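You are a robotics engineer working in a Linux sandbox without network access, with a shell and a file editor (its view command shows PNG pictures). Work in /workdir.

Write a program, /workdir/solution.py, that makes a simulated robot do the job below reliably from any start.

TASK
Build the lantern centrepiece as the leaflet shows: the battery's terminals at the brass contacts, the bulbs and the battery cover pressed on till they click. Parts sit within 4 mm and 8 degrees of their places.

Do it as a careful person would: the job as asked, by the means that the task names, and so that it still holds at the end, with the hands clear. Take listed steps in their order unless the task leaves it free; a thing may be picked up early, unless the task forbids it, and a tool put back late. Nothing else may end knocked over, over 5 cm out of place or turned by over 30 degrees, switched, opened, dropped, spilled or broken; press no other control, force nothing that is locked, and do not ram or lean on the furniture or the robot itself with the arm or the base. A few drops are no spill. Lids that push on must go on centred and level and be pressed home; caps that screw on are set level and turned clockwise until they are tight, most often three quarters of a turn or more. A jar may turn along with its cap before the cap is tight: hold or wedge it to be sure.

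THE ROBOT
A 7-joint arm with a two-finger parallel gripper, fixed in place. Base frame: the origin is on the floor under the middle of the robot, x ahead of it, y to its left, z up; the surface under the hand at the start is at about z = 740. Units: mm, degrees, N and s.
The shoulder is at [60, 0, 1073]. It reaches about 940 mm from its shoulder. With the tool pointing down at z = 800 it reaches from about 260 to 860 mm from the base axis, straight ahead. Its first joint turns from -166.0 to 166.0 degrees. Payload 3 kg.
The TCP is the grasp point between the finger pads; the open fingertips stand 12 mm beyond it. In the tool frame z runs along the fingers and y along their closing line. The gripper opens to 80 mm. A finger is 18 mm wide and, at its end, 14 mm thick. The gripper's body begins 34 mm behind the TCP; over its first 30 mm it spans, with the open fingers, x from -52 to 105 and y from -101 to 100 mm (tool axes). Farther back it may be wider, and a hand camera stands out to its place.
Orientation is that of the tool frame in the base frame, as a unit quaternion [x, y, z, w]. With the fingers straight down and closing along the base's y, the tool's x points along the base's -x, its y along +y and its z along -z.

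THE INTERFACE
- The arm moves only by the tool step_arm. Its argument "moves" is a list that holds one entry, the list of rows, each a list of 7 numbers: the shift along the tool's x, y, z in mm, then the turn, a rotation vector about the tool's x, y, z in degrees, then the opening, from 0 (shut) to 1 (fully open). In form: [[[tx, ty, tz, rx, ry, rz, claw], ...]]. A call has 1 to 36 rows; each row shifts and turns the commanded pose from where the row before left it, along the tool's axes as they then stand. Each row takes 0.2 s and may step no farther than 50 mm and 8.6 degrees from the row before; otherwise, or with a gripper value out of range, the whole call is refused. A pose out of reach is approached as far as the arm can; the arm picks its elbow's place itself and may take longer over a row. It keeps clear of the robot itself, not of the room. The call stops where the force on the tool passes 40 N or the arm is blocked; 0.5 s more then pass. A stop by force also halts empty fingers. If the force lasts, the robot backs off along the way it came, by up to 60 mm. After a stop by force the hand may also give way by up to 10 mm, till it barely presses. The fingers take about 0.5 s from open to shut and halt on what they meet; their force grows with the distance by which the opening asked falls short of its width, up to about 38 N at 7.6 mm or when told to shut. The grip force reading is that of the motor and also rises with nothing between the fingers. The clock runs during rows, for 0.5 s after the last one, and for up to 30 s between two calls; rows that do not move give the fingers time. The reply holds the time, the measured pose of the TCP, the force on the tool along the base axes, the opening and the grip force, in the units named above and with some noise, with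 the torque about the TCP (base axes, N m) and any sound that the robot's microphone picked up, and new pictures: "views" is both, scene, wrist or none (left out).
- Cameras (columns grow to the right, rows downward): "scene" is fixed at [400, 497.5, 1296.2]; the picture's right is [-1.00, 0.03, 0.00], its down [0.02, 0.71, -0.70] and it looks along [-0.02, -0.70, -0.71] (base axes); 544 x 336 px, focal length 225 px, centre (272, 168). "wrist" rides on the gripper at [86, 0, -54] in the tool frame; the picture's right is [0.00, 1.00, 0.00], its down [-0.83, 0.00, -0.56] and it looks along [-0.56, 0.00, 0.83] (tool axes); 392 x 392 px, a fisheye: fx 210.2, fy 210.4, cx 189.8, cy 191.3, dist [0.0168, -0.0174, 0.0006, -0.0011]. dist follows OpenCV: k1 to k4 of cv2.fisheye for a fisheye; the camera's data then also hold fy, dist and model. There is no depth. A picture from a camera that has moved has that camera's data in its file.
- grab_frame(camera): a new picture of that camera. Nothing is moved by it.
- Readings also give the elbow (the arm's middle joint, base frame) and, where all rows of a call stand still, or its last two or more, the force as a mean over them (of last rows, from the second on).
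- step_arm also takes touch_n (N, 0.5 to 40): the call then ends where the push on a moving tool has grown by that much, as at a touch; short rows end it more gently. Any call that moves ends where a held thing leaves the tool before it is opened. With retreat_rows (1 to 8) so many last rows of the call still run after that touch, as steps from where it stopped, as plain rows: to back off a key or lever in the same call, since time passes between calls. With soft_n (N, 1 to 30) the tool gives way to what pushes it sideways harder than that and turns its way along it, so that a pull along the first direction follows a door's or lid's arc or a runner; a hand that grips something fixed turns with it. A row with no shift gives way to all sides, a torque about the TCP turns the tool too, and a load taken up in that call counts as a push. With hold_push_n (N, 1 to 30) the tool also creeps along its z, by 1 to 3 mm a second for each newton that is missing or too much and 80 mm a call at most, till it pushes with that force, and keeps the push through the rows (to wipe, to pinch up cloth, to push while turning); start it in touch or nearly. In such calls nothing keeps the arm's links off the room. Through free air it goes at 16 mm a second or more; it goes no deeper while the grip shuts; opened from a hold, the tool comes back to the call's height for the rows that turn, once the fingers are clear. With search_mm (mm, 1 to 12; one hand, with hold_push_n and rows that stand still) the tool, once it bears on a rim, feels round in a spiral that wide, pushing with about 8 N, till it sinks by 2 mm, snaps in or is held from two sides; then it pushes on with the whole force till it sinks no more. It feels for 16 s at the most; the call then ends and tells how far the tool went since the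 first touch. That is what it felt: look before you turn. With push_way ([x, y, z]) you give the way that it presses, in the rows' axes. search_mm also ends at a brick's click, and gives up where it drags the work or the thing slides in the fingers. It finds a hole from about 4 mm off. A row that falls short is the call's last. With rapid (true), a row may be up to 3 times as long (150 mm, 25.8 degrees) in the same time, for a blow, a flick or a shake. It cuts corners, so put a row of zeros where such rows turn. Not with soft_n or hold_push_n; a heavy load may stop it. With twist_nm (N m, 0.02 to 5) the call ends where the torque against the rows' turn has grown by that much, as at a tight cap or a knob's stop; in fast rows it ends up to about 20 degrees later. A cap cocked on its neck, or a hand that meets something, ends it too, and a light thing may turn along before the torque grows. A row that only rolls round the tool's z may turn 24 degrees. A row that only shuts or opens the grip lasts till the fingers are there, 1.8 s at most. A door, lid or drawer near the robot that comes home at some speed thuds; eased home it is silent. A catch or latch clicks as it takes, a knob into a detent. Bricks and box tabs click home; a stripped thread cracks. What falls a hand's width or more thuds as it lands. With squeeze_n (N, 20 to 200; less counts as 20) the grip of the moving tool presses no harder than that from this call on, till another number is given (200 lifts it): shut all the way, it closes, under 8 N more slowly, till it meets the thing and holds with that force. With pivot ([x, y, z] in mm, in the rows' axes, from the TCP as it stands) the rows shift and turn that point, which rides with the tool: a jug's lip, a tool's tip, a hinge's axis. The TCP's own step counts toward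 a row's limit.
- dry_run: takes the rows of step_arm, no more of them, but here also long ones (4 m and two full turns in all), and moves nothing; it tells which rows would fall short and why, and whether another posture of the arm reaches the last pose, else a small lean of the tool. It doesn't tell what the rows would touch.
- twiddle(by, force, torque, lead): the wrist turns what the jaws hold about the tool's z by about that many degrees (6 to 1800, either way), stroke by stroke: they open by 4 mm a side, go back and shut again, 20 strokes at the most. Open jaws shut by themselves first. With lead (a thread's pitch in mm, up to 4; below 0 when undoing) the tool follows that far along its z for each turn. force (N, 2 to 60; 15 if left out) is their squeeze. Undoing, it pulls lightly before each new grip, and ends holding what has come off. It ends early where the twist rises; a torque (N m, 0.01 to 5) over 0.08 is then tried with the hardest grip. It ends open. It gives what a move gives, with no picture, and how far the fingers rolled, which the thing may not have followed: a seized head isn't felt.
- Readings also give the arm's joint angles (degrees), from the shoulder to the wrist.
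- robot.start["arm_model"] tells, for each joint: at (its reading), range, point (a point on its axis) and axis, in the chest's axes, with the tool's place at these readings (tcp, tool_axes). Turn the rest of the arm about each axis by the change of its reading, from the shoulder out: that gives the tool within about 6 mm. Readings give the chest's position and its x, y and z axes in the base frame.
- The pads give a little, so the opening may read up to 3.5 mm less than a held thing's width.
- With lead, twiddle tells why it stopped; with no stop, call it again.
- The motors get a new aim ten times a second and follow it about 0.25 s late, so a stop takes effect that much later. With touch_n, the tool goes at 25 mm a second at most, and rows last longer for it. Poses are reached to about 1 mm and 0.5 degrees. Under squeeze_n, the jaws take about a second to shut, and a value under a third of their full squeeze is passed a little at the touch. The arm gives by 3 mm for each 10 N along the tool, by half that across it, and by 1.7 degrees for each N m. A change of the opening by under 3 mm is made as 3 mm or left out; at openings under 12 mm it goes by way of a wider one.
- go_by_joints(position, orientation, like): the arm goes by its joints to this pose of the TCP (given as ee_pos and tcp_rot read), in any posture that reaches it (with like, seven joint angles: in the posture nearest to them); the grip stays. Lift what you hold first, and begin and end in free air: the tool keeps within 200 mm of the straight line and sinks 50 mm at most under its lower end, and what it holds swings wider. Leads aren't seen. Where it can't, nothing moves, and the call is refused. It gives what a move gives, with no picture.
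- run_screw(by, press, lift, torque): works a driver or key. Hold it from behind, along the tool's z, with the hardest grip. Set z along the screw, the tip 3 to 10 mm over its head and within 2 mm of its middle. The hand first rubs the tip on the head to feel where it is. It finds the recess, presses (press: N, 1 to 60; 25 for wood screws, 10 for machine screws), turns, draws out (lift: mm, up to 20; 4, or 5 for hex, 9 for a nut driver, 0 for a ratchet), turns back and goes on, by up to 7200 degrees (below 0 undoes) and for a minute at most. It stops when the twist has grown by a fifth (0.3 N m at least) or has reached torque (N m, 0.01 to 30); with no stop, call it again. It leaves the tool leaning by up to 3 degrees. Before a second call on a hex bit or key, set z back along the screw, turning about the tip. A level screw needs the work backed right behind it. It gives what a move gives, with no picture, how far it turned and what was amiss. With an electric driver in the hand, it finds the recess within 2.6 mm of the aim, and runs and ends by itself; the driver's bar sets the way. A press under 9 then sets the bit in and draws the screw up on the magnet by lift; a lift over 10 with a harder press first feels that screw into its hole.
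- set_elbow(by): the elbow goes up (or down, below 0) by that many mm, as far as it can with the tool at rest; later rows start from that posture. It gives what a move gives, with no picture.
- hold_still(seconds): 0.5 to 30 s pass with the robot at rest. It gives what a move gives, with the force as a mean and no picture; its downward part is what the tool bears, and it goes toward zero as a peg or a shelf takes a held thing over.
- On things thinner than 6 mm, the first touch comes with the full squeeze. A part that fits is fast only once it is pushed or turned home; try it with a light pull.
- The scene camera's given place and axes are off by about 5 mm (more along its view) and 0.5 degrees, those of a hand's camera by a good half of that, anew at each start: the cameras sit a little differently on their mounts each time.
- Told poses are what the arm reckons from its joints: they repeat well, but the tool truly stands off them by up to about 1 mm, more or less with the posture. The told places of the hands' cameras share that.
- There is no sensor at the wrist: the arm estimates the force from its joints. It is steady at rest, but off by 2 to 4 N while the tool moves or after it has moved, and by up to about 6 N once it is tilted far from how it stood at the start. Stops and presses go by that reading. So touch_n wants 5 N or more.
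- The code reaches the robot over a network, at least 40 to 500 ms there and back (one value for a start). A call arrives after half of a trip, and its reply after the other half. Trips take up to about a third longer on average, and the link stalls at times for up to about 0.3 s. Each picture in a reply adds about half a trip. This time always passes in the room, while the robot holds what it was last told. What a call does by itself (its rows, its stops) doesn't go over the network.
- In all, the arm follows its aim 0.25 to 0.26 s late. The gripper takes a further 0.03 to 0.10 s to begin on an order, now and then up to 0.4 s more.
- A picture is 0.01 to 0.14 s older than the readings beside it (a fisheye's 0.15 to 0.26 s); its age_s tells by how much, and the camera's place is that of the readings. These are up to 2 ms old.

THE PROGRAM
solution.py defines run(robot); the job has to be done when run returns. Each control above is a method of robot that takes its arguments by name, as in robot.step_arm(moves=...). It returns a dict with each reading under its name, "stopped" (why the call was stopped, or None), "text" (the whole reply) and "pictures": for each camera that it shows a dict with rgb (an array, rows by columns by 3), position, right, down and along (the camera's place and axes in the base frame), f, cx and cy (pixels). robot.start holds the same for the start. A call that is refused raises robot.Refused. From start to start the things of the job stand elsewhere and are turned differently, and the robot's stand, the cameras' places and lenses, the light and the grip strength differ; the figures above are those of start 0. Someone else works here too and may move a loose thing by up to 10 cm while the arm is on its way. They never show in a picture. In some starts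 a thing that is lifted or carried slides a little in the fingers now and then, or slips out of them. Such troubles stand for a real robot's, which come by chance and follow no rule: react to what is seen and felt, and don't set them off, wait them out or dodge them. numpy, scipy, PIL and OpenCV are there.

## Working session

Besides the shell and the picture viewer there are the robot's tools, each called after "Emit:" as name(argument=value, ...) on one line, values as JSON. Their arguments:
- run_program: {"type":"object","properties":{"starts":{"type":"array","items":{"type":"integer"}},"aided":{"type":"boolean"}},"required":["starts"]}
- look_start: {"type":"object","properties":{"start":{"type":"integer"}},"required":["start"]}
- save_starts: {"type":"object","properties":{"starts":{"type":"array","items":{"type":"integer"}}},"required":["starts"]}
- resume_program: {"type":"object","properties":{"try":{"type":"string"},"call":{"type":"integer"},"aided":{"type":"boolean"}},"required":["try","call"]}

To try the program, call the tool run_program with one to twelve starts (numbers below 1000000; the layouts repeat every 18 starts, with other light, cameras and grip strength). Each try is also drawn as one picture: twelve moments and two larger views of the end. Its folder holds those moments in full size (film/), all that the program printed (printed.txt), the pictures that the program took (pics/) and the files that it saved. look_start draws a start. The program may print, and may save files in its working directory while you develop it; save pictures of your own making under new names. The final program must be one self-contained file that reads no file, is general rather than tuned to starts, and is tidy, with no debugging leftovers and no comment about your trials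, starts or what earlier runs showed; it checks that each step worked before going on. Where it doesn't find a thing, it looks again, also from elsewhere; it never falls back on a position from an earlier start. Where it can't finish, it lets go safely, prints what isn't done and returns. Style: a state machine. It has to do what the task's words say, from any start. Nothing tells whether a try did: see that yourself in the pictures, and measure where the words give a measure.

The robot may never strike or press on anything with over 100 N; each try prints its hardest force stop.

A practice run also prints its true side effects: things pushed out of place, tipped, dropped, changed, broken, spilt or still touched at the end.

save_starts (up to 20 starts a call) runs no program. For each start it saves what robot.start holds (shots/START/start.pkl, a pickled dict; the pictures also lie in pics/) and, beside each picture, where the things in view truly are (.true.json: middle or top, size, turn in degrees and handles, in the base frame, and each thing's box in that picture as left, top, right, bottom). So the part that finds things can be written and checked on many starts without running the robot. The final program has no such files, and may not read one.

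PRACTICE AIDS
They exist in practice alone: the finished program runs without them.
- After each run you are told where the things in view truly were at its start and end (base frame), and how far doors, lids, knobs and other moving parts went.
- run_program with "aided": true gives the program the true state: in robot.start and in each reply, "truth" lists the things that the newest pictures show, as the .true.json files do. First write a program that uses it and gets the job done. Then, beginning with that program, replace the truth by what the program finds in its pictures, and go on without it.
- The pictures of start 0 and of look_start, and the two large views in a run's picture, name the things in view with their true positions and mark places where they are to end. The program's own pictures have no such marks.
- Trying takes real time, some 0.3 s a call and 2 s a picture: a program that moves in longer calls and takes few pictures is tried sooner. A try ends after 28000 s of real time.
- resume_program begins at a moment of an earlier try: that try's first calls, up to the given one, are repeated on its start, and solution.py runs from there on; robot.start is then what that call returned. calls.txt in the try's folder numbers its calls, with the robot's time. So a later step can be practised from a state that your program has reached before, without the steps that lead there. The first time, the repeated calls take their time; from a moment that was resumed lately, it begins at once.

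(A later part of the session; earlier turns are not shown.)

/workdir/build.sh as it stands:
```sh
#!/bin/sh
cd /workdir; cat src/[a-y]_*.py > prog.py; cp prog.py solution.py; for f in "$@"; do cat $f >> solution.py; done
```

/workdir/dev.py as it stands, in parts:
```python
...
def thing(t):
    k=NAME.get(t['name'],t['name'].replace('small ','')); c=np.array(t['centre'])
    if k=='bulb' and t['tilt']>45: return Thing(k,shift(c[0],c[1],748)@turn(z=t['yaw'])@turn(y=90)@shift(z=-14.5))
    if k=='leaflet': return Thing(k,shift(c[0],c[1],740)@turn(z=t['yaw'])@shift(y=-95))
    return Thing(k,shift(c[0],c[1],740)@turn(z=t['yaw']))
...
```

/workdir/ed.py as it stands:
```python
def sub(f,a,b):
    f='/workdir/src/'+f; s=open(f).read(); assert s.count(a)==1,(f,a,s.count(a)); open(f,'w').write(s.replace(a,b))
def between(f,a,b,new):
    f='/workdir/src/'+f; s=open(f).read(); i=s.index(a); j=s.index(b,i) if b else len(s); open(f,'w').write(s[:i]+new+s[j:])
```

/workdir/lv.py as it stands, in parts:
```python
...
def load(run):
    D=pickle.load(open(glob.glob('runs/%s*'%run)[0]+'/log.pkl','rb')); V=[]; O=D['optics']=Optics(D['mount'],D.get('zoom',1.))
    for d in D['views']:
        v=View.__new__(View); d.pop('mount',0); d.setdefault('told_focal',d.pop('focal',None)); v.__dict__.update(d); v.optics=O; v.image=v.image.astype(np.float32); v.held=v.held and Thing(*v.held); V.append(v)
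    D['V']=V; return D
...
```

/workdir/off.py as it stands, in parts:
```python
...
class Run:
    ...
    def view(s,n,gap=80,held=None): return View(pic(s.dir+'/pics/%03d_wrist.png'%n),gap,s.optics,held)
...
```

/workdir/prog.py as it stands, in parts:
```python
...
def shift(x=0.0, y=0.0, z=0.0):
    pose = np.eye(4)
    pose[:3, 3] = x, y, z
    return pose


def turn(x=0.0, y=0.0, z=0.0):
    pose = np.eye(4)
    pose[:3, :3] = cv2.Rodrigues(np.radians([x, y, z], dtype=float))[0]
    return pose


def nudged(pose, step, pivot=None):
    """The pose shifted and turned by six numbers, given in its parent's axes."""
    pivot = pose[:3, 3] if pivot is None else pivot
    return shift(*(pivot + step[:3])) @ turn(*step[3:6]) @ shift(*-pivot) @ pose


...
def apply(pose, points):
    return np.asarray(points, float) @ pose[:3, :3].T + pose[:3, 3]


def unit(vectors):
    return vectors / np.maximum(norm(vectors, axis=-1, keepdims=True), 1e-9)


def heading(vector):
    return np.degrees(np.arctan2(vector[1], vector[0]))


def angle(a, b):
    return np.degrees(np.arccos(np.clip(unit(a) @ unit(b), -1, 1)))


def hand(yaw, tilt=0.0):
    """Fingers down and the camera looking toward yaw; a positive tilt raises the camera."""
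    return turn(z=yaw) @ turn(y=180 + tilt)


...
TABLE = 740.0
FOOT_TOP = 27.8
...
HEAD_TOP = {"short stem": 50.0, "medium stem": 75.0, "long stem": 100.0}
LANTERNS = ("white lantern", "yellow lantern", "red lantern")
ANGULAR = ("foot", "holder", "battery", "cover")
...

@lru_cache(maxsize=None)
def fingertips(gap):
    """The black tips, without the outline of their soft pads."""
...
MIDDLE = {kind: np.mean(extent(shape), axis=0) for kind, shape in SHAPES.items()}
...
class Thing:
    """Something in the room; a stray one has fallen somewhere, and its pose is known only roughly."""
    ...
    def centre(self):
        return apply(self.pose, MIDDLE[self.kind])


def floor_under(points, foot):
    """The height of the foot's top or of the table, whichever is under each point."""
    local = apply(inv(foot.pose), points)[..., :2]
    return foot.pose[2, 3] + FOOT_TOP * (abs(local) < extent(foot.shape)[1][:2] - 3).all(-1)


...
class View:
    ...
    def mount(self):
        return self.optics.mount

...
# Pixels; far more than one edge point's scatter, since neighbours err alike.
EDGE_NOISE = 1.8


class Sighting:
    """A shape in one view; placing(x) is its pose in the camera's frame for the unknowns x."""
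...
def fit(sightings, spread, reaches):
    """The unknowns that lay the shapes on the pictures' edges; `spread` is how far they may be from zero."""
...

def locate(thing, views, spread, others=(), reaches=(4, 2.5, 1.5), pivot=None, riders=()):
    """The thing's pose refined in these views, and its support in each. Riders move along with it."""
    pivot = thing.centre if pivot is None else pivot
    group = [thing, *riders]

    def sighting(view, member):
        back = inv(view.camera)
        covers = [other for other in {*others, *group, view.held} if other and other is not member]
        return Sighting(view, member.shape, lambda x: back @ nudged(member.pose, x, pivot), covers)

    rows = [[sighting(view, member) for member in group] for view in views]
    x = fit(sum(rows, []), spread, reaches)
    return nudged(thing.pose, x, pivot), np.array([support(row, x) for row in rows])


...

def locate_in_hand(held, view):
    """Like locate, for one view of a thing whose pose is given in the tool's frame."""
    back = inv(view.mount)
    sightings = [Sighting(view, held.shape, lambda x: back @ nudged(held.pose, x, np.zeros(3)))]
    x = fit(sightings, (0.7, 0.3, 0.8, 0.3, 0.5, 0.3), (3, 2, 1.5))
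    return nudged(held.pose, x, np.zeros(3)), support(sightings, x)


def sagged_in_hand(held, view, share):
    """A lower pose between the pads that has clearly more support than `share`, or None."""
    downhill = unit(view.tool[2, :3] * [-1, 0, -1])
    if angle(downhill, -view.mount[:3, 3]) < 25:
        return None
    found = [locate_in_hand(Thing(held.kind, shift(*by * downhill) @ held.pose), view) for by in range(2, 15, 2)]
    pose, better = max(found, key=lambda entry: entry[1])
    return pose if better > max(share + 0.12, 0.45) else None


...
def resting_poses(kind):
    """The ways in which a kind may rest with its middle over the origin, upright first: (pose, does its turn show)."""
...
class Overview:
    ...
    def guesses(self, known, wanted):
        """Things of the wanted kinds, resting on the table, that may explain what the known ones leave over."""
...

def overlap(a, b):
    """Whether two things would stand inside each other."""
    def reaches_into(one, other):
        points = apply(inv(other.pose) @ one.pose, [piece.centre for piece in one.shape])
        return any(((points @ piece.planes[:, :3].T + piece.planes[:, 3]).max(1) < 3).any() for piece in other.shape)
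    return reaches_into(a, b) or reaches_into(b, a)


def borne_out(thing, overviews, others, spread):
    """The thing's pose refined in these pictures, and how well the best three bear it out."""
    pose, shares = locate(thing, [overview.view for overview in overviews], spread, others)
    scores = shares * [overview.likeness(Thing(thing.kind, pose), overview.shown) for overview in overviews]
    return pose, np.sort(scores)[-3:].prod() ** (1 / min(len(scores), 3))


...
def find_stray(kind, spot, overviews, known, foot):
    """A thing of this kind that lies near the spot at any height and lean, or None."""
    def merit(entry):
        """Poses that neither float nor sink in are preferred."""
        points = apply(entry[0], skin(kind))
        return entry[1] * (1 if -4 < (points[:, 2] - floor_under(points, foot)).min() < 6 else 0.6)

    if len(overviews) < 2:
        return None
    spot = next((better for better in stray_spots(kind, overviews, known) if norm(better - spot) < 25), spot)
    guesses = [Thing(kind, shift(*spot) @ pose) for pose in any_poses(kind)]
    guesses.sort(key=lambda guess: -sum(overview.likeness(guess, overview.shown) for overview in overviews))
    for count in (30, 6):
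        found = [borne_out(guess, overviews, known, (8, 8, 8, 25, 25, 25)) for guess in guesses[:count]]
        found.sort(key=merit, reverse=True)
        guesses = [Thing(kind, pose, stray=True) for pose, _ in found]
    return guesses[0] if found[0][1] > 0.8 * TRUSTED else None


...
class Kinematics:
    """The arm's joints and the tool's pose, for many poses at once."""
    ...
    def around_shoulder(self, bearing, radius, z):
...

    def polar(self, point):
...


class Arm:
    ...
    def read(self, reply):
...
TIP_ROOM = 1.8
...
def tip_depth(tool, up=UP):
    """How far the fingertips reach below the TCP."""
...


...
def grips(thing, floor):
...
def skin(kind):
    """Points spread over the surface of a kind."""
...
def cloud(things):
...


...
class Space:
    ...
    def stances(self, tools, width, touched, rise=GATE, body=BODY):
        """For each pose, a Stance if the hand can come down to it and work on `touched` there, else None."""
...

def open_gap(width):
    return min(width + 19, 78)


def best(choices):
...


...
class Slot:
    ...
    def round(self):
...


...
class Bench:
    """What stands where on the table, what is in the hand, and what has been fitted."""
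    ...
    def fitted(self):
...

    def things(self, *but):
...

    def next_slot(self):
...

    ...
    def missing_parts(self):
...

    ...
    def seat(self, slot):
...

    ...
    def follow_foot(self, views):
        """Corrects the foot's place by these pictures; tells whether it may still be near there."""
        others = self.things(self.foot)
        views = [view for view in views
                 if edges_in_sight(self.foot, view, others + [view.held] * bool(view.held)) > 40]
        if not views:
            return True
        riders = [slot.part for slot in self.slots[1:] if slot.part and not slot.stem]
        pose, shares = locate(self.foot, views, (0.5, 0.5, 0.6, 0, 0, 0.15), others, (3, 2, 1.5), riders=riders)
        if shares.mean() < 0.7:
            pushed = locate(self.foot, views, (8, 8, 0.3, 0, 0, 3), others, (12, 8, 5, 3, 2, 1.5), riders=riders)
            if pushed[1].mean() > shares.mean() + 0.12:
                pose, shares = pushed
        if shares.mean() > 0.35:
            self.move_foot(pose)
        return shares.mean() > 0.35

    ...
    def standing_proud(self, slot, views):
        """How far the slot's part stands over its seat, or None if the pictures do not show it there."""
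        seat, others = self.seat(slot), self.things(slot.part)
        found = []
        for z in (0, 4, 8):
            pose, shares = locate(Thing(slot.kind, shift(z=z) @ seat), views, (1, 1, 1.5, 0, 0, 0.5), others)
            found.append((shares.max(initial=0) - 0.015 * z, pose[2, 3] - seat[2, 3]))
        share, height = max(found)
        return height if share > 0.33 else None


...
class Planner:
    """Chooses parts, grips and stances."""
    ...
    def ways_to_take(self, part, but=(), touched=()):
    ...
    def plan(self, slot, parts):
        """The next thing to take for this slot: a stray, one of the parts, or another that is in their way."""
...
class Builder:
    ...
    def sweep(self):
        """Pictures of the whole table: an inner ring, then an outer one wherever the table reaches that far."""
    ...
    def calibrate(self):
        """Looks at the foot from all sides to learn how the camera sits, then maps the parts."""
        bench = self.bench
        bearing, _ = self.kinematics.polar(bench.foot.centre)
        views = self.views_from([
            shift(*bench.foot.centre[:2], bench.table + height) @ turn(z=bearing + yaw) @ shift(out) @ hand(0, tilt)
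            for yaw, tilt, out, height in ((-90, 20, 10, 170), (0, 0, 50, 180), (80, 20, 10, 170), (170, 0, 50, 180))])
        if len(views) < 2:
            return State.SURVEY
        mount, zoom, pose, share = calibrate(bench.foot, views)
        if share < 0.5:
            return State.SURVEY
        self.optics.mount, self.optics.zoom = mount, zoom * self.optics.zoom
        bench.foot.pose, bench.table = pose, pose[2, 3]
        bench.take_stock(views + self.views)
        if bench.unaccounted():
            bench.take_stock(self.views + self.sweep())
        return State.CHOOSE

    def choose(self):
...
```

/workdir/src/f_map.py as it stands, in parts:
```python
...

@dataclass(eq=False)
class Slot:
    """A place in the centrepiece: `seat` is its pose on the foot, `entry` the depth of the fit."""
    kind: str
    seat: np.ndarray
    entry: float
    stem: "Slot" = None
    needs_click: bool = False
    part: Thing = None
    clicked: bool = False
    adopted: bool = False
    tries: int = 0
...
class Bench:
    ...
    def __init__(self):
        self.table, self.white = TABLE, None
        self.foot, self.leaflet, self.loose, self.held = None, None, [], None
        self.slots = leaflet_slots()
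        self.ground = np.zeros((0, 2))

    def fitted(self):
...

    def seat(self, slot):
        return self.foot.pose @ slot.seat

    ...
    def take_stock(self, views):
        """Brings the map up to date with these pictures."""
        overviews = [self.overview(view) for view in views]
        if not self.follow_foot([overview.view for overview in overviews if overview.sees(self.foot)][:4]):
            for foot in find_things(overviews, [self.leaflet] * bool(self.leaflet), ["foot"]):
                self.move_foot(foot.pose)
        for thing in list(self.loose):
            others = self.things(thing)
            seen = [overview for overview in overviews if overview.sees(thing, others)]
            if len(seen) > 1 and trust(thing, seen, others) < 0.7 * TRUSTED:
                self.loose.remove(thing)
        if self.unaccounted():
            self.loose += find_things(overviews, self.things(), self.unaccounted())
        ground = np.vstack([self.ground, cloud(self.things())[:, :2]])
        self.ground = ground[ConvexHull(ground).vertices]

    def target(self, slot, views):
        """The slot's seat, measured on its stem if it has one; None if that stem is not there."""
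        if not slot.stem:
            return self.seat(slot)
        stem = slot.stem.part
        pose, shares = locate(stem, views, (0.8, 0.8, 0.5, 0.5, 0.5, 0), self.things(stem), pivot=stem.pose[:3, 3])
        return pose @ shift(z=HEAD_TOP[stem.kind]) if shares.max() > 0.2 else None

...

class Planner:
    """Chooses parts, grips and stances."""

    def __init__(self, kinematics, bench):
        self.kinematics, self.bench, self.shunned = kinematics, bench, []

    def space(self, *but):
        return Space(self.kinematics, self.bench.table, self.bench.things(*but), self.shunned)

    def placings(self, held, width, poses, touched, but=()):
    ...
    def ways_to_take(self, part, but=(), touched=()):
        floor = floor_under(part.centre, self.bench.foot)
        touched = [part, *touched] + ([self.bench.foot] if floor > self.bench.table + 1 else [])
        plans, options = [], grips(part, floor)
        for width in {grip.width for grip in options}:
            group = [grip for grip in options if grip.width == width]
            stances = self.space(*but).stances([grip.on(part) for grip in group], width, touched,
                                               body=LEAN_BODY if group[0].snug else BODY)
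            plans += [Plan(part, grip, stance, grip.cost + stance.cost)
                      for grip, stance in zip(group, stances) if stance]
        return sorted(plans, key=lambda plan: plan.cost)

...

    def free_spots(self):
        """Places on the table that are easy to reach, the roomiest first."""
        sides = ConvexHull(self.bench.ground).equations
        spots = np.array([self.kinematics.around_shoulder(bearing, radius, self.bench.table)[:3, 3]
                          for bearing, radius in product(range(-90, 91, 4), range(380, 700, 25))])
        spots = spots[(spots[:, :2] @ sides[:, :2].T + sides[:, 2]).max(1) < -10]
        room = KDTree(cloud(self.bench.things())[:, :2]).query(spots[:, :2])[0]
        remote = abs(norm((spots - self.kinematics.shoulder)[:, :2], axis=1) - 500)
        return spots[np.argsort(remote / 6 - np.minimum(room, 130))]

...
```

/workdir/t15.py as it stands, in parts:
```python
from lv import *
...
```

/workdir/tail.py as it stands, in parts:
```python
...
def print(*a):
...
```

```bash
cd /workdir && export OMP_NUM_THREADS=1 OPENBLAS_NUM_THREADS=1; cat > t59.py <<'E'
"""snapshots of real maps at each CHOOSE, one run for each layout"""
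from t15 import *
runs={}
for f in sorted(glob.glob('runs/02[0-9]*/log.pkl')+glob.glob('runs/031*/log.pkl'),key=lambda f:'027' in f or '020' in f):
    if 'is built' in open(f[:-7]+'printed.txt').read(): runs[int(f[:-8].split('start')[1])%18]=f[5:-8]
print(runs); S=[]
for lay,run in sorted(runs.items()):
    D=pickle.load(open('runs/%s/log.pkl'%run,'rb')); seen=set()
    g=np.vstack([cloud([Thing(*w) for w in e[3]])[:,:2] for e in [e for e in D['log'] if e[0]=='state'][1:3]]); g=g[ConvexHull(g).vertices]
    for e in D['log']:
        if e[0]=='state' and e[2]=='choose':
            B=Bench(); B.table=D['table']; W=[Thing(*w) for w in e[3]]; B.foot,B.leaflet=W[:2]; B.ground=g
            for w in W[2:]:
                sl=[q for q in B.slots if q.kind==w.kind and not q.part and norm(B.seat(q)[:3,3]-w.pose[:3,3])<6]
                if sl: sl[0].part=w
                else: B.loose.append(w)
            n=len(B.fitted())
            if n not in seen and n<17 and not B.missing_parts(): seen.add(n); S.append((lay,n,B))
pickle.dump(S,open('v/maps.pkl','wb')); print(len(S))
E
python t59.py
cat > mc.py <<'E'
"""mc.py kind where n seed: how often a fallen part has no plan"""
from dev import *
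import copy
S=pickle.load(open('v/maps.pkl','rb')); KIN={l:Kinematics(pickle.load(open(f'shots/{l}/start.pkl','rb'))) for l in range(18)}
def case(kind,where,rng):
    while 1:
        lay,n,B=S[rng.integers(len(S))]
        if kind not in B.next_slot().kind: continue
        B=copy.deepcopy(B); slot=B.next_slot(); parts=[t for t in B.loose if t.kind==slot.kind]; part=parts[rng.integers(len(parts))]; old=part.centre
        B.loose.remove(part); rest=resting_poses(part.kind); pose=rest[rng.integers(part.kind not in ANGULAR+LANTERNS,len(rest))][0]
        F=B.foot.pose; others=KDTree(cloud(B.things(B.foot)))
        for _ in range(30):
            if where=='foot':   # against the foot's side
                side=rng.choice(4,p=[.38,.38,.12,.12]); nrm=[90,-90,0,180][side]; half=(57.35,169.7)[side>1]; ln=(169.7,57.35)[side>1]
                yaw=rng.normal(90,12)+180*rng.integers(2) if rng.random()<.6 else rng.uniform(0,360)
                p=turn(z=yaw)@pose; gap=0 if rng.random()<.5 else rng.uniform(0,25)
                part.pose=F@turn(z=nrm)@shift(half+gap-apply(p,skin(part.kind))[:,0].min(),rng.uniform(-ln,ln))@p
            elif where=='top':
                part.pose=F@shift(rng.uniform(-160,160),rng.uniform(-50,50),FOOT_TOP)@turn(z=rng.uniform(0,360))@pose
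            else:
                a=rng.random()**2; c=old*(1-a)+B.seat(slot)[:3,3]*a+rng.normal(0,70,3)
                part.pose=shift(c[0],c[1],B.table)@turn(z=rng.uniform(0,360))@pose
                q=apply(inv(F)@part.pose,skin(part.kind))
                if (abs(q[:,:2])<(170,58)).all(1).any(): continue
            if others.query(apply(part.pose,skin(part.kind)))[0].min()>3: break
        else: continue
        B.loose.append(part); part.stray=where=='top'; slot.tries=2
        # only the fallen part is left of its kind
        return lay,B,slot,part
if __name__=='__main__':
    kind,where,N,seed=sys.argv[1],sys.argv[2],int(sys.argv[3]),int(sys.argv[4]); rng=np.random.default_rng(seed); bad=[]; t=time.time(); hard=0
    for i in range(N):
        lay,B,slot,part=case(kind,where,rng); P=Planner(KIN[lay],B)
        if kind in('bulb','lantern'): B.loose=[x for x in B.loose if x is part or x.kind!=part.kind]
        if not P.ways_to_take(part):
            hard+=1
            if not P.plan(slot,[part]):
                q=inv(B.foot.pose)@part.pose; bad.append((lay,len(B.fitted()),apply(q,MIDDLE[part.kind]).round()[:2].tolist(),round(heading(q[:3,2])),round(float(KIN[lay].polar(part.centre)[1]))))
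    print(kind,where,'none %d of %d (blocked %d) %.0f s'%(len(bad),N,hard,time.time()-t),bad[:int(sys.argv[5]) if len(sys.argv)>5 else 0],flush=True)
E
(for k in stem battery cover; do for w in foot free top; do python mc.py $k $w 50 1; done; done) > v/m1.txt 2>&1 &
(for k in bulb lantern; do for w in foot free top; do python mc.py $k $w 50 1; done; done) > v/m2.txt 2>&1; wait; cat v/m1.txt v/m2.txt
```

```text
{13: '020_start85', 15: '020_start87', 10: '020_start82', 16: '026_start106', 5: '020_start77', 11: '020_start83', 14: '020_start86', 12: '020_start84', 7: '027_start115', 9: '020_start81', 6: '020_start78', 4: '027_start112', 17: '027_start107', 8: '020_start80', 2: '027_start110', 1: '027_start109', 0: '027_start108', 3: '027_start111'}
291
stem foot none 46 of 50 (blocked 47) 52 s []
stem free none 13 of 50 (blocked 15) 29 s []
stem top none 15 of 50 (blocked 15) 23 s []
battery foot none 25 of 50 (blocked 28) 32 s []
battery free none 8 of 50 (blocked 13) 29 s []
battery top none 0 of 50 (blocked 0) 6 s []
cover foot none 2 of 50 (blocked 8) 24 s []
cover free none 0 of 50 (blocked 5) 24 s []
cover top none 0 of 50 (blocked 0) 6 s []
bulb foot none 31 of 50 (blocked 35) 49 s []
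bulb free none 1 of 50 (blocked 1) 8 s []
bulb top none 26 of 50 (blocked 26) 37 s []
lantern foot none 25 of 50 (blocked 25) 36 s []
lantern free none 1 of 50 (blocked 2) 17 s []
lantern top none 22 of 50 (blocked 22) 35 s []
```

```bash
cd /workdir && export OMP_NUM_THREADS=1 OPENBLAS_NUM_THREADS=1; grep -h "no longer between" runs/0{11,12,13,14,19,20,27,28,29,30,31}*/printed.txt | sed 's/^[0-9]* //' | sort | uniq -c; ls -d runs/0{11,12,13,14,19,20,27,28,29,30,31}* | wc -l; ls src; python - <<'E'
from ed import sub
import glob
def where(s): return [f[4:] for f in sorted(glob.glob('src/*.py')) if s in open(f).read()][0]
def rep(a,b): sub(where(a),a,b)
rep('''def locate_in_hand(held, view):
    """Like locate, for one view of a thing whose pose is given in the tool's frame."""
    back = inv(view.mount)
    sightings = [Sighting(view, held.shape, lambda x: back @ nudged(held.pose, x, np.zeros(3)))]
    x = fit(sightings, (0.7, 0.3, 0.8, 0.3, 0.5, 0.3), (3, 2, 1.5))
''','''def locate_in_hand(held, view, spread=(0.7, 0.3, 0.8, 0.3, 0.5, 0.3), reaches=(3, 2, 1.5)):
    """Like locate, for one view of a thing whose pose is given in the tool's frame."""
    back = inv(view.mount)
    sightings = [Sighting(view, held.shape, lambda x: back @ nudged(held.pose, x, np.zeros(3)))]
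    x = fit(sightings, spread, reaches)
''')
rep('''    """A lower pose between the pads that has clearly more support than `share`, or None."""
    downhill = unit(view.tool[2, :3] * [-1, 0, -1])
    if angle(downhill, -view.mount[:3, 3]) < 25:
        return None
    found = [locate_in_hand(Thing(held.kind, shift(*by * downhill) @ held.pose), view) for by in range(2, 15, 2)]
    pose, better = max(found, key=lambda entry: entry[1])
''','''    """A lower pose between the pads, or a stem's leaning one, with clearly more support than `share`; or None."""
    downhill = unit(view.tool[2, :3] * [-1, 0, -1])
    drops = range(2, 15, 2) if angle(downhill, -view.mount[:3, 3]) > 25 else ()
    lower = [Thing(held.kind, shift(*by * downhill) @ held.pose) for by in drops]
    found = [locate_in_hand(guess, view) for guess in lower]
    if held.kind in HEAD_TOP and share < 0.55:
        found += [locate_in_hand(guess, view, (2, 0.5, 2, 4, 6, 4), FAR_REACHES) for guess in [held, *lower]]
    pose, better = max(found, key=lambda entry: entry[1], default=(None, 0))
''')
rep('''EDGE_NOISE = 1.8
''','''EDGE_NOISE = 1.8
# Pixels within which the rounds of a fit look for edges, from a good guess and from a poor one.
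NEAR_REACHES, FAR_REACHES = (4, 2.5, 1.5), (12, 8, 5, 3, 2, 1.5)
''')
rep("others=(), reaches=(4, 2.5, 1.5), pivot","others=(), reaches=NEAR_REACHES, pivot")
rep("others, (12, 8, 5, 3, 2, 1.5), riders=riders)","others, FAR_REACHES, riders=riders)")
rep("def borne_out(thing, overviews, others, spread):","def borne_out(thing, overviews, others, spread, reaches=NEAR_REACHES):")
rep("for overview in overviews], spread, others)\n","for overview in overviews], spread, others, reaches)\n")
rep('''        found = [borne_out(guess, overviews, known, (8, 8, 8, 25, 25, 25)) for guess in guesses[:count]]
''','''        found = [borne_out(guess, overviews, known, (8, 8, 8, 25, 25, 25), reaches)
                 for guess, reaches in product(guesses[:count], (NEAR_REACHES, FAR_REACHES))]
''')
rep("return height if share > 0.33 else None","return height if share > 0.44 else None")
E
grep -n "target" runs/02[2-9]*/log.txt | awk '{l=$0; sub(/.*sup \[/,"",l); sub(/\].*/,"",l); n=split(l,a," "); m=0; for(i=1;i<=n;i++) if(a[i]>m) m=a[i]; if(m<0.5) print $0}' | cut -c1-150
```

```text
      1 carry: the battery is no longer between the fingers
      1 carry: the bulb is no longer between the fingers
      1 carry: the white lantern is no longer between the fingers
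      2 grasp: the battery is no longer between the fingers
      1 grasp: the medium stem is no longer between the fingers
70
a_geom.py
b_view.py
c_find.py
d_arm.py
e_plan.py
f_map.py
g_job.py
runs/023_start92/log.txt:478:1500.7    loc target medium stem [243] [-0.02 0.10 0.00 -0.05 -0.01 -0.00] sup [0.01]
runs/023_start92/log.txt:488:1519.5    loc target medium stem [247] [0.28 -0.55 0.02 0.27 0.13 0.00] sup [0.12]
runs/023_start92/log.txt:499:1539.5    loc target medium stem [251] [0.01 -0.04 -0.00 0.02 0.00 -0.00] sup [0.00]
runs/023_start92/log.txt:509:1560.5    loc target medium stem [255] [-0.08 -0.28 0.01 0.14 -0.04 0.00] sup [0.03]
runs/023_start92/log.txt:520:1578.3    loc target medium stem [259] [-0.02 0.10 0.00 -0.05 -0.01 0.00] sup [0.01]
runs/023_start92/log.txt:530:1598.0    loc target medium stem [263] [0.21 -0.39 0.01 0.19 0.10 0.00] sup [0.02]
runs/023_start92/log.txt:541:1617.9    loc target medium stem [267] [-0.01 0.03 0.00 -0.02 -0.00 0.00] sup [0.01]
runs/023_start92/log.txt:551:1637.5    loc target medium stem [271] [0.00 -0.38 0.01 0.19 -0.00 0.00] sup [0.02]
runs/023_start92/log.txt:562:1655.3    loc target medium stem [275] [-0.29 -0.11 -0.00 0.05 -0.14 -0.00] sup [0.10]
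runs/023_start92/log.txt:572:1675.5    loc target medium stem [279] [0.05 -0.31 0.01 0.15 0.02 0.00] sup [0.04]
runs/023_start92/log.txt:582:1693.3    loc target medium stem [283] [-0.07 -0.19 0.01 0.10 -0.04 0.00] sup [0.00]
runs/023_start92/log.txt:593:1714.1    loc target medium stem [287] [-0.08 -0.16 -0.00 0.08 -0.04 -0.00] sup [0.04]
runs/023_start92/log.txt:604:1734.9    loc target medium stem [291] [0.06 -0.07 -0.00 0.03 0.03 0.00] sup [0.04]
runs/023_start92/log.txt:614:1753.2    loc target medium stem [295] [0.14 -0.27 0.01 0.13 0.06 0.00] sup [0.01]
runs/023_start92/log.txt:624:1771.5    loc target medium stem [299] [-0.10 -0.25 0.01 0.12 -0.05 0.00] sup [0.09]
runs/023_start92/log.txt:636:1791.6    loc target medium stem [303] [0.01 0.06 0.00 -0.03 0.01 0.00] sup [0.00]
runs/023_start92/log.txt:647:1812.3    loc target medium stem [307] [0.07 -0.21 -0.01 0.10 0.04 0.00] sup [0.06]
runs/023_start92/log.txt:657:1831.5    loc target medium stem [311] [0.23 -0.49 0.02 0.25 0.11 0.00] sup [0.04]
runs/028_start122/log.txt:491:1640.2    loc target long stem [233] [0.16 -0.27 0.06 0.28 0.05 -0.00] sup [0.22]
runs/028_start122/log.txt:495:1644.1    loc target long stem [233, 234] [0.39 0.50 0.03 0.02 0.07 -0.00] sup [0.25 0.25]
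```

```bash
cd /workdir && export OMP_NUM_THREADS=1 OPENBLAS_NUM_THREADS=1; cat > e2.py <<'E'
from ed import sub
import glob
def where(s): return [f[4:] for f in sorted(glob.glob('src/*.py')) if s in open(f).read()][0]
def rep(a,b): sub(where(a),a,b)
E
python - <<'E'
from e2 import *
rep("if shares.max() > 0.2 else None","if shares.max() > 0.35 else None")
rep('''def overlap(a, b):
    """Whether two things would stand inside each other."""
    def reaches_into(one, other):
        points = apply(inv(other.pose) @ one.pose, [piece.centre for piece in one.shape])
        return any(((points @ piece.planes[:, :3].T + piece.planes[:, 3]).max(1) < 3).any() for piece in other.shape)
    return reaches_into(a, b) or reaches_into(b, a)
''','''def gap_to(thing, points):
    """About how far the nearest of the points stays from the thing; below zero inside it."""
    local = apply(inv(thing.pose), points)
    return min((local @ piece.planes[:, :3].T + piece.planes[:, 3]).max(1).min() for piece in thing.shape)


def overlap(a, b):
    """Whether two things would stand inside each other."""
    return any(gap_to(other, apply(one.pose, [piece.centre for piece in one.shape])) < 3
               for one, other in ((a, b), (b, a)))
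''')
rep('''@lru_cache(maxsize=None)
def skin(kind):''','''def nudging_tools(thing, yaw, floor):
    """Poses of the closed fingertips just behind a thing, to push it toward yaw, and how much each is disliked."""
    frame = shift(*thing.centre[:2], max(floor + TIP_ROOM, thing.centre[2] - 14)) @ turn(z=yaw)
    points = apply(inv(frame) @ thing.pose, skin(thing.kind))
    for aside in (0, -5, 5, -10, 10):
        rear = points[abs(points[:, 1] - aside) < 30, 0].min()
        for spin, tilt in product(range(0, 360, 90), (0, 22, -22, 45, -45)):
            tool = hand(spin, tilt)
            tool = shift(*-12 * tool[:2, 2], tip_depth(tool)) @ tool
            yield frame @ shift(rear - 22, aside) @ tool, abs(aside) + abs(tilt) / 10


@lru_cache(maxsize=None)
def skin(kind):''')
rep('''class Planner:
''','''@dataclass
class Nudge:
    """A push with the closed fingertips, from the stance along `way`."""
    part: Thing
    stance: Stance
    way: np.ndarray
    cost: float


class Planner:
''')
rep('''    def free_spots(self):
        """Places on the table that are easy to reach, the roomiest first."""
        sides = ConvexHull(self.bench.ground).equations
        spots = np.array([self.kinematics.around_shoulder(bearing, radius, self.bench.table)[:3, 3]
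                          for bearing, radius in product(range(-90, 91, 4), range(380, 700, 25))])
        spots = spots[(spots[:, :2] @ sides[:, :2].T + sides[:, 2]).max(1) < -10]
''','''    def way_out(self, part, yaw):
        """How far the part must go toward yaw, through free room, till it can be gripped; or None."""
        bench, along = self.bench, turn(z=yaw)[:3, 0]
        floor = floor_under(part.centre, bench.foot)
        resting_on = [bench.foot] * bool(floor > bench.table + 1)
        others = [thing for thing in bench.things(part, *resting_on)]
        points = cloud([part])
        least = [min(gap_to(other, points), 4) - 2.5 for other in others]
        for distance in range(10, 400, 10):
            moved = Thing(part.kind, shift(*distance * along) @ part.pose)
            if any(gap_to(other, points + distance * along) < gap for other, gap in zip(others, least)):
                return None
            if bench.beyond_ground(moved.centre) > max(bench.beyond_ground(part.centre), -10):
                return None
            moved.pose[2, 3] += floor_under(moved.centre, bench.foot) - floor
            if distance % 30 == 0 and self.ways_to_take(moved, [part]):
                return distance
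        return None

    def nudge(self, part):
        """The best push that takes a part out of a tight spot, or None."""
        floor, choices = floor_under(part.centre, self.bench.foot), []
        touched = [part] + [self.bench.foot] * bool(floor > self.bench.table + 1)
        for yaw in heading(self.bench.foot.pose[:3, 0]) + np.arange(0, 360, 30):
            tools, dislikes = zip(*nudging_tools(part, yaw, floor))
            starts = self.space().stances(tools, CLOSED, touched)
            distance = any(starts) and self.way_out(part, yaw)
            if not distance:
                continue
            way = (distance + 20) * turn(z=yaw)[:3, 0]
            nudges = [Nudge(part, start, way, start.cost + dislike + distance / 5)
                      for start, dislike in zip(starts, dislikes) if start]
            for share in np.linspace(1, 0, distance // 25 + 1, endpoint=False):
                on_way = self.space(part).stances([shift(*share * way) @ nudge.stance.tool for nudge in nudges],
                                                  CLOSED, touched) if nudges else []
                nudges = [nudge for nudge, stance in zip(nudges, on_way) if stance]
            choices += nudges
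        return best(choices)

    def free_spots(self):
        """Places on the table that are easy to reach, the roomiest first."""
        spots = np.array([self.kinematics.around_shoulder(bearing, radius, self.bench.table)[:3, 3]
                          for bearing, radius in product(range(-90, 91, 4), range(380, 700, 25))])
        spots = spots[self.bench.beyond_ground(spots) < -10]
''')
rep('''    def seat(self, slot):
''','''    def beyond_ground(self, points):
        """How far the points lie outside the ground on which things have been seen to stand."""
        sides = ConvexHull(self.ground).equations
        return (points[..., :2] @ sides[:, :2].T + sides[:, 2]).max(-1)

    def seat(self, slot):
''')
rep('''def open_gap(width):
    return min(width + 19, 78)''','''def open_gap(width):
    return min(width + 19, 78) if width else 0''')
E
sed -i 's/CLOSED/0/' src/f_map.py; ./build.sh
python - <<'E'
s=open('/workdir/mc.py').read()
s=s.replace("if not P.plan(slot,[part]):","if not P.plan(slot,[part]) and not P.nudge(part):").replace("B.loose.append(part); part.stray","B.ground=np.vstack([B.ground,cloud([part])[:,:2]]); B.loose.append(part); part.stray")
open('/workdir/mc.py','w').write(s)
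E
(for k in stem battery; do for w in foot free top; do python mc.py $k $w 40 1 12; done; done) > v/m1.txt 2>&1 &
(for k in bulb lantern; do for w in foot top; do python mc.py $k $w 40 1 12; done; done) > v/m2.txt 2>&1; wait; cat v/m1.txt v/m2.txt
```

```text
stem foot none 16 of 40 (blocked 38) 122 s [(8, 5, [-195.0, 39.0], 81, 318), (7, 3, [156.0, 92.0], 10, 450), (1, 3, [181.0, -48.0], -81, 497), (7, 4, [199.0, 31.0], -122, 522), (15, 3, [186.0, -14.0], 98, 259), (7, 3, [23.0, 98.0], -133, 418), (15, 2, [168.0, -85.0], 33, 294), (1, 5, [126.0, 89.0], -178, 626), (6, 4, [63.0, 73.0], 165, 362), (2, 4, [189.0, 53.0], -93, 226), (4, 5, [199.0, 31.0], 75, 218), (1, 3, [-190.0, 42.0], 91, 640)]
stem free none 5 of 40 (blocked 12) 43 s [(17, 3, [-191.0, 270.0], -179, 854), (1, 6, [-289.0, 37.0], 23, 684), (8, 6, [284.0, 235.0], -65, 835), (17, 4, [-350.0, 237.0], 123, 891), (14, 4, [376.0, -156.0], -153, 797)]
stem top none 2 of 40 (blocked 13) 57 s [(17, 6, [45.0, -12.0], 137, 526), (0, 6, [-122.0, -14.0], 34, 419)]
battery foot none 5 of 40 (blocked 22) 67 s [(10, 0, [-132.0, -68.0], 97, 540), (5, 0, [-69.0, -72.0], 166, 452), (6, 0, [2.0, 72.0], -19, 423), (17, 0, [-180.0, -13.0], -174, 590), (3, 0, [110.0, 77.0], 128, 603)]
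battery free none 2 of 40 (blocked 11) 36 s [(5, 0, [205.0, 324.0], -83, 818), (2, 0, [-335.0, -57.0], 79, 758)]
battery top none 0 of 40 (blocked 0) 5 s []
bulb foot none 12 of 40 (blocked 27) 87 s [(11, 11, [178.0, 41.0], 99, 492), (4, 10, [185.0, -14.0], 76, 256), (5, 7, [27.0, 65.0], -1, 559), (9, 10, [91.0, -72.0], 179, 304), (2, 7, [200.0, -24.0], -50, 259), (13, 8, [-38.0, 85.0], -76, 373), (2, 10, [154.0, 65.0], -171, 254), (7, 11, [-101.0, 92.0], 166, 436), (11, 8, [-178.0, 47.0], 73, 580), (15, 11, [-82.0, 66.0], 2, 525), (5, 7, [125.0, 65.0], 1, 554), (6, 10, [195.0, -44.0], 82, 259)]
bulb top none 17 of 40 (blocked 23) 82 s [(10, 11, [89.0, 11.0], -30, 563), (0, 11, [45.0, 35.0], -147, 525), (4, 7, [-113.0, 32.0], -114, 510), (3, 11, [45.0, 31.0], -13, 575), (3, 10, [-40.0, -18.0], -111, 564), (10, 7, [43.0, -12.0], -99, 543), (8, 10, [-22.0, 37.0], -132, 478), (1, 7, [-51.0, 4.0], 71, 556), (6, 7, [53.0, -4.0], -149, 380), (17, 8, [93.0, 26.0], -145, 561), (4, 11, [-112.0, 46.0], 145, 506), (1, 10, [-35.0, 47.0], -135, 595)]
lantern foot none 4 of 40 (blocked 22) 84 s [(2, 12, [195.0, 3.0], -30, 245), (14, 15, [-115.0, 91.0], -101, 265), (13, 13, [-30.0, 84.0], -4, 375), (8, 16, [-200.0, -27.0], -97, 289)]
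lantern top none 9 of 40 (blocked 17) 59 s [(12, 13, [36.0, 42.0], 14, 576), (11, 16, [-35.0, 47.0], 4, 520), (13, 14, [-61.0, -10.0], -21, 468), (8, 15, [45.0, -12.0], 137, 532), (4, 15, [-110.0, -11.0], 7, 518), (9, 14, [-74.0, -22.0], -63, 436), (3, 16, [-97.0, -2.0], 139, 605), (15, 12, [156.0, -9.0], 108, 288), (1, 15, [-44.0, 5.0], -27, 556)]
```

```bash
cd /workdir && export OMP_NUM_THREADS=1 OPENBLAS_NUM_THREADS=1; cat > mc2.py <<'E'
from mc import *
kind,where,N,seed=sys.argv[1],sys.argv[2],int(sys.argv[3]),int(sys.argv[4]); rng=np.random.default_rng(seed)
for i in range(N):
    lay,B,slot,part=case(kind,where,rng); P=Planner(KIN[lay],B); r=float(KIN[lay].polar(part.centre)[1])
    if kind in('bulb','lantern'): B.loose=[x for x in B.loose if x is part or x.kind!=part.kind]
    if r<330 or P.ways_to_take(part) or P.nudge(part): continue
    q=inv(B.foot.pose)@part.pose; floor=floor_under(part.centre,B.foot); touched=[part]+[B.foot]*bool(floor>B.table+1); o=[]
    for a in range(0,360,30):
        yaw=heading(B.foot.pose[:3,0])+a; n=sum(map(bool,P.space().stances([t for t,_ in nudging_tools(part,yaw,floor)],0,touched))); d=P.way_out(part,yaw)
        if n or d: o.append('%d:%d/%s'%(a,n,d or '-'))
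    print(lay,len(B.fitted()),apply(q,MIDDLE[part.kind]).round()[:2],'ax',round(heading(q[:3,2])),'r %d'%r,'robot at %d'%heading(apply(inv(B.foot.pose),(60,0,0))),' '.join(o))
E
(python mc2.py stem foot 40 1; python mc2.py battery foot 40 1) > v/m1.txt 2>&1 & (python mc2.py bulb foot 40 1; echo; python mc2.py bulb top 20 1) > v/m2.txt 2>&1; wait; cat v/m1.txt; echo; cat v/m2.txt
```

```text
7 3 [156.  92.] ax 10 r 449 robot at 89 0:39/- 30:2/- 150:1/- 180:7/- 210:6/- 240:28/- 270:40/- 300:31/- 330:50/-
1 3 [181. -48.] ax -81 r 496 robot at -80 30:2/60 60:31/- 90:26/240 120:23/- 150:16/- 180:20/- 210:14/- 240:4/- 270:0/30 300:0/90
7 4 [199.  31.] ax -122 r 521 robot at 89 90:12/- 120:17/- 240:1/- 270:4/120
7 3 [23. 98.] ax -133 r 417 robot at 89 0:37/- 30:4/- 150:19/- 180:39/- 210:42/- 240:52/- 270:45/- 300:41/- 330:42/-
1 5 [126.  89.] ax -178 r 625 robot at -80 0:36/- 30:0/120 60:0/30 90:1/30 120:0/30 150:0/60 180:2/- 210:14/- 240:17/- 270:10/- 300:16/- 330:33/-
6 4 [63. 73.] ax 165 r 361 robot at 10 0:10/- 120:0/60 150:0/120 180:0/240 270:5/- 300:6/- 330:19/-
1 3 [-190.   42.] ax 91 r 639 robot at -80 0:2/- 60:6/- 90:8/- 210:2/- 240:1/- 270:0/150 330:1/-
6 2 [-36.  88.] ax 161 r 460 robot at 10 0:30/- 30:3/60 60:0/30 120:0/30 150:0/210 180:16/180 210:9/- 240:19/- 270:11/- 300:19/- 330:36/-
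15 6 [-87. 105.] ax -38 r 534 robot at 3 0:1/- 30:1/90 60:3/90 90:0/60 120:0/90 150:0/90 180:31/- 210:23/- 240:30/- 270:20/- 300:10/- 330:13/-
1 6 [-110.   73.] ax 169 r 638 robot at -80 0:2/- 90:0/30 180:9/- 210:11/- 240:13/- 270:11/- 300:9/-
10 0 [-132.  -68.] ax 97 r 540 robot at -78 0:4/300 30:43/- 60:44/- 90:52/- 120:49/- 150:36/- 180:10/60 210:0/30 240:0/30 270:0/30 300:0/30 330:0/30
5 0 [-69. -72.] ax 166 r 451 robot at -77 0:15/- 30:39/- 60:48/- 90:45/- 120:35/- 150:38/- 180:15/-
6 0 [ 2. 72.] ax -19 r 422 robot at 10 0:12/- 30:0/30 60:0/30 90:0/30 120:0/30 150:0/30 180:11/240 210:18/- 240:26/- 270:24/- 300:25/- 330:22/-
17 0 [-180.  -13.] ax -174 r 589 robot at -79 60:49/- 90:7/150 270:4/30 300:8/- 330:10/-
3 0 [110.  77.] ax 128 r 603 robot at -66 0:12/- 30:0/60 60:0/30 90:0/30 120:0/30 150:0/60 180:0/330 210:19/- 240:26/- 270:44/- 300:47/- 330:15/-

11 11 [178.  41.] ax 99 r 492 robot at -74 90:0/60 120:6/- 150:4/- 270:1/- 330:0/60
11 7 [195.  38.] ax -94 r 491 robot at -74 60:2/- 120:13/60 330:0/30
5 7 [27. 65.] ax -1 r 559 robot at -77 0:4/240 60:0/90 90:0/60 120:0/60 150:0/60 180:0/210 210:6/- 300:5/- 330:1/-
5 7 [184. -28.] ax -85 r 467 robot at -77 90:3/150 120:10/- 150:12/- 180:8/-
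13 8 [-38.  85.] ax -76 r 372 robot at 99 240:7/- 270:5/- 300:2/-
7 11 [-101.   92.] ax 166 r 436 robot at 89 0:9/- 180:2/- 210:8/- 240:4/- 270:5/- 300:20/- 330:10/-
11 8 [-178.   47.] ax 73 r 579 robot at -74 0:17/- 30:26/- 60:20/- 90:3/30 120:0/30 150:0/30 180:0/30 210:0/30 240:2/30 270:12/120 300:20/- 330:15/-
15 11 [-82.  66.] ax 2 r 525 robot at 2 30:0/30 60:0/30 90:0/30 120:0/60 150:0/90 180:5/150 210:2/- 240:5/- 270:5/- 330:9/-
5 7 [125.  65.] ax 1 r 554 robot at -77 0:0/150 30:0/90 150:0/120 180:0/300

10 11 [89. 11.] ax -30 r 563 robot at -78 0:1/- 60:0/90 90:10/- 120:10/- 150:3/- 180:4/- 240:0/60 270:2/30 300:0/30 330:0/60
0 11 [45. 35.] ax -147 r 525 robot at 145 30:0/120 60:0/60 90:4/60 120:0/60 150:0/120 240:5/- 270:11/120
4 7 [-113.   32.] ax -114 r 509 robot at 20 30:0/90 60:10/60 90:10/60 120:11/60 150:5/- 210:10/- 240:11/30 270:15/30 300:16/30
3 11 [45. 31.] ax -13 r 575 robot at -66 60:0/60 90:2/60 120:0/60 150:0/120 270:10/- 300:0/60
3 10 [-40. -18.] ax -111 r 563 robot at -66 0:15/- 30:4/- 60:17/- 90:11/90 120:2/- 150:0/30 180:0/30 210:0/30 240:0/30 270:0/30 300:0/60 330:3/-
10 7 [ 43. -12.] ax -99 r 542 robot at -78 0:0/30 30:0/30 60:1/- 90:6/90 120:12/- 150:6/- 180:11/- 210:6/- 270:0/60 300:0/90 330:0/30
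8 10 [-22.  37.] ax -132 r 478 robot at -167 30:0/90 60:0/60 90:0/60 120:0/60 150:0/90 210:0/60 270:7/- 300:1/-
1 7 [-51.   4.] ax 71 r 556 robot at -80 0:6/- 30:10/- 60:16/90 90:10/90 180:0/30 210:0/30 240:0/30 270:1/90 330:4/-
```

```bash
cd /workdir && export OMP_NUM_THREADS=1 OPENBLAS_NUM_THREADS=1; python - <<'E'
from e2 import *
s=open('src/f_map.py').read()
a=s.index('    def way_out(self'); b=s.index('    def free_spots(self')
s=s[:a]+'''    def pushed(self, part, way):
        """The part as it would lie after a push, or None if that takes it into something or toward the table's edge."""
        bench, moved = self.bench, Thing(part.kind, shift(*way) @ part.pose)
        before, after = cloud([part]), cloud([moved])
        for other in bench.things(*bench.with_support(part)):
            if gap_to(other, after) < min(gap_to(other, before), 4) - 2.5:
                return None
        if bench.beyond_ground(moved.centre) > max(bench.beyond_ground(part.centre) + 3, -10):
            return None
        moved.pose[2, 3] += floor_under(moved.centre, bench.foot) - floor_under(part.centre, bench.foot)
        return moved

    def nudge(self, part):
        """The best push that takes a part to where it can be gripped, or at least toward more room; or None."""
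        bench, touched, choices = self.bench, self.bench.with_support(part), []
        for yaw in heading(bench.foot.pose[:3, 0]) + np.arange(0, 360, 30):
            along = turn(z=yaw)[:3, 0]
            tools, dislikes = zip(*nudging_tools(part, yaw, floor_under(part.centre, bench.foot)))
            starts = [replace(stance, cost=stance.cost + dislike)
                      for stance, dislike in zip(self.space().stances(tools, 0, touched), dislikes) if stance]
            for distance in range(15, 400, 15):
                moved, way = starts and self.pushed(part, distance * along), (distance + 12) * along
                ends = moved and self.space(part).stances([shift(*way) @ start.tool for start in starts], 0, touched)
                if not ends or not any(ends):
                    break
                starts = [start for start, end in zip(starts, ends) if end]
                freed = distance > 15 and self.ways_to_take(moved, [part])
                room = min(60, *(gap_to(other, cloud([moved])) for other in bench.things(part)))
                cost = best(starts).cost + abs(distance - 45) / 5 + (0 if freed else 150 - room)
                choices.append(Nudge(part, best(starts), way, cost))
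                if freed:
                    break
        return best(choices)

'''+s[b:]
open('src/f_map.py','w').write(s)
rep('''        floor = floor_under(part.centre, self.bench.foot)
        touched = [part, *touched] + ([self.bench.foot] if floor > self.bench.table + 1 else [])
        plans, options = [], grips(part, floor)
''','''        touched = [*self.bench.with_support(part), *touched]
        plans, options = [], grips(part, floor_under(part.centre, self.bench.foot))
''')
rep('''    def beyond_ground(self, points):
        """How far the points lie outside the ground on which things have been seen to stand."""
        sides = ConvexHull(self.ground).equations
        return (points[..., :2] @ sides[:, :2].T + sides[:, 2]).max(-1)
''','''    def with_support(self, part):
        """The part, and the foot too if the part is over it."""
        return [part] + [self.foot] * bool(floor_under(part.centre, self.foot) > self.table + 1)

    def beyond_ground(self, points):
        """How far the points lie outside the area over which the things stood at first."""
        return (points[..., :2] @ self.ground.equations[:, :2].T + self.ground.equations[:, 2]).max(-1)
''')
rep('''        ground = np.vstack([self.ground, cloud(self.things())[:, :2]])
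        self.ground = ground[ConvexHull(ground).vertices]
''','')
rep('''        self.table, self.white = TABLE, None
''','''        self.table, self.white, self.ground = TABLE, None, None
''')
rep('''        self.ground = np.zeros((0, 2))
''','')
rep('''            bench.take_stock(self.views + self.sweep())
''','''            bench.take_stock(self.views + self.sweep())
        bench.ground = ConvexHull(cloud(bench.things())[:, :2])
''')
rep("(0, 22, -22, 45, -45)):","(0, 22, -22, 45, -45, 60)):")
s=open('mc.py').read().replace("B.ground=np.vstack([B.ground,cloud([part])[:,:2]]); ","B.ground=ConvexHull(B.ground); ")
s=s.replace("""            if not P.plan(slot,[part]) and not P.nudge(part):""","""            x=P.plan(slot,[part]) or P.nudge(part); weak+=bool(x and isinstance(x,Nudge) and not P.ways_to_take(P.pushed(part,x.way-12*unit(x.way)),[part]))
            if not x:""").replace("hard=0","hard=weak=0").replace("(blocked %d)","(blocked %d weak %d)").replace("N,hard,","N,hard,weak,")
open('mc.py','w').write(s)
E
./build.sh
(for k in stem battery; do for w in foot free; do python mc.py $k $w 40 1 12; done; done) > v/m1.txt 2>&1 &
(for k in bulb lantern; do for w in foot top; do python mc.py $k $w 40 1 12; done; done) > v/m2.txt 2>&1; wait; cat v/m1.txt v/m2.txt
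```

```text
stem foot none 2 of 40 (blocked 38 weak 11) 142 s [(2, 4, [189.0, 53.0], -93, 226), (4, 5, [199.0, 31.0], 75, 218)]
stem free none 3 of 40 (blocked 12 weak 2) 47 s [(17, 3, [-191.0, 270.0], -179, 854), (17, 4, [-350.0, 237.0], 123, 891), (14, 4, [376.0, -156.0], -153, 797)]
battery foot none 0 of 40 (blocked 22 weak 3) 86 s []
battery free none 1 of 40 (blocked 11 weak 1) 41 s [(5, 0, [205.0, 324.0], -83, 818)]
bulb foot none 7 of 40 (blocked 27 weak 3) 92 s [(11, 11, [178.0, 41.0], 99, 492), (4, 10, [185.0, -14.0], 76, 256), (5, 7, [27.0, 65.0], -1, 559), (9, 10, [91.0, -72.0], 179, 304), (13, 8, [-38.0, 85.0], -76, 373), (2, 10, [154.0, 65.0], -171, 254), (5, 7, [125.0, 65.0], 1, 554)]
bulb top none 1 of 40 (blocked 23 weak 15) 73 s [(3, 11, [45.0, 31.0], -13, 575)]
lantern foot none 2 of 40 (blocked 22 weak 2) 110 s [(14, 15, [-115.0, 91.0], -101, 265), (13, 13, [-30.0, 84.0], -4, 375)]
lantern top none 3 of 40 (blocked 17 weak 6) 74 s [(3, 16, [-97.0, -2.0], 139, 605), (15, 12, [156.0, -9.0], 108, 288), (1, 15, [-44.0, 5.0], -27, 556)]
```

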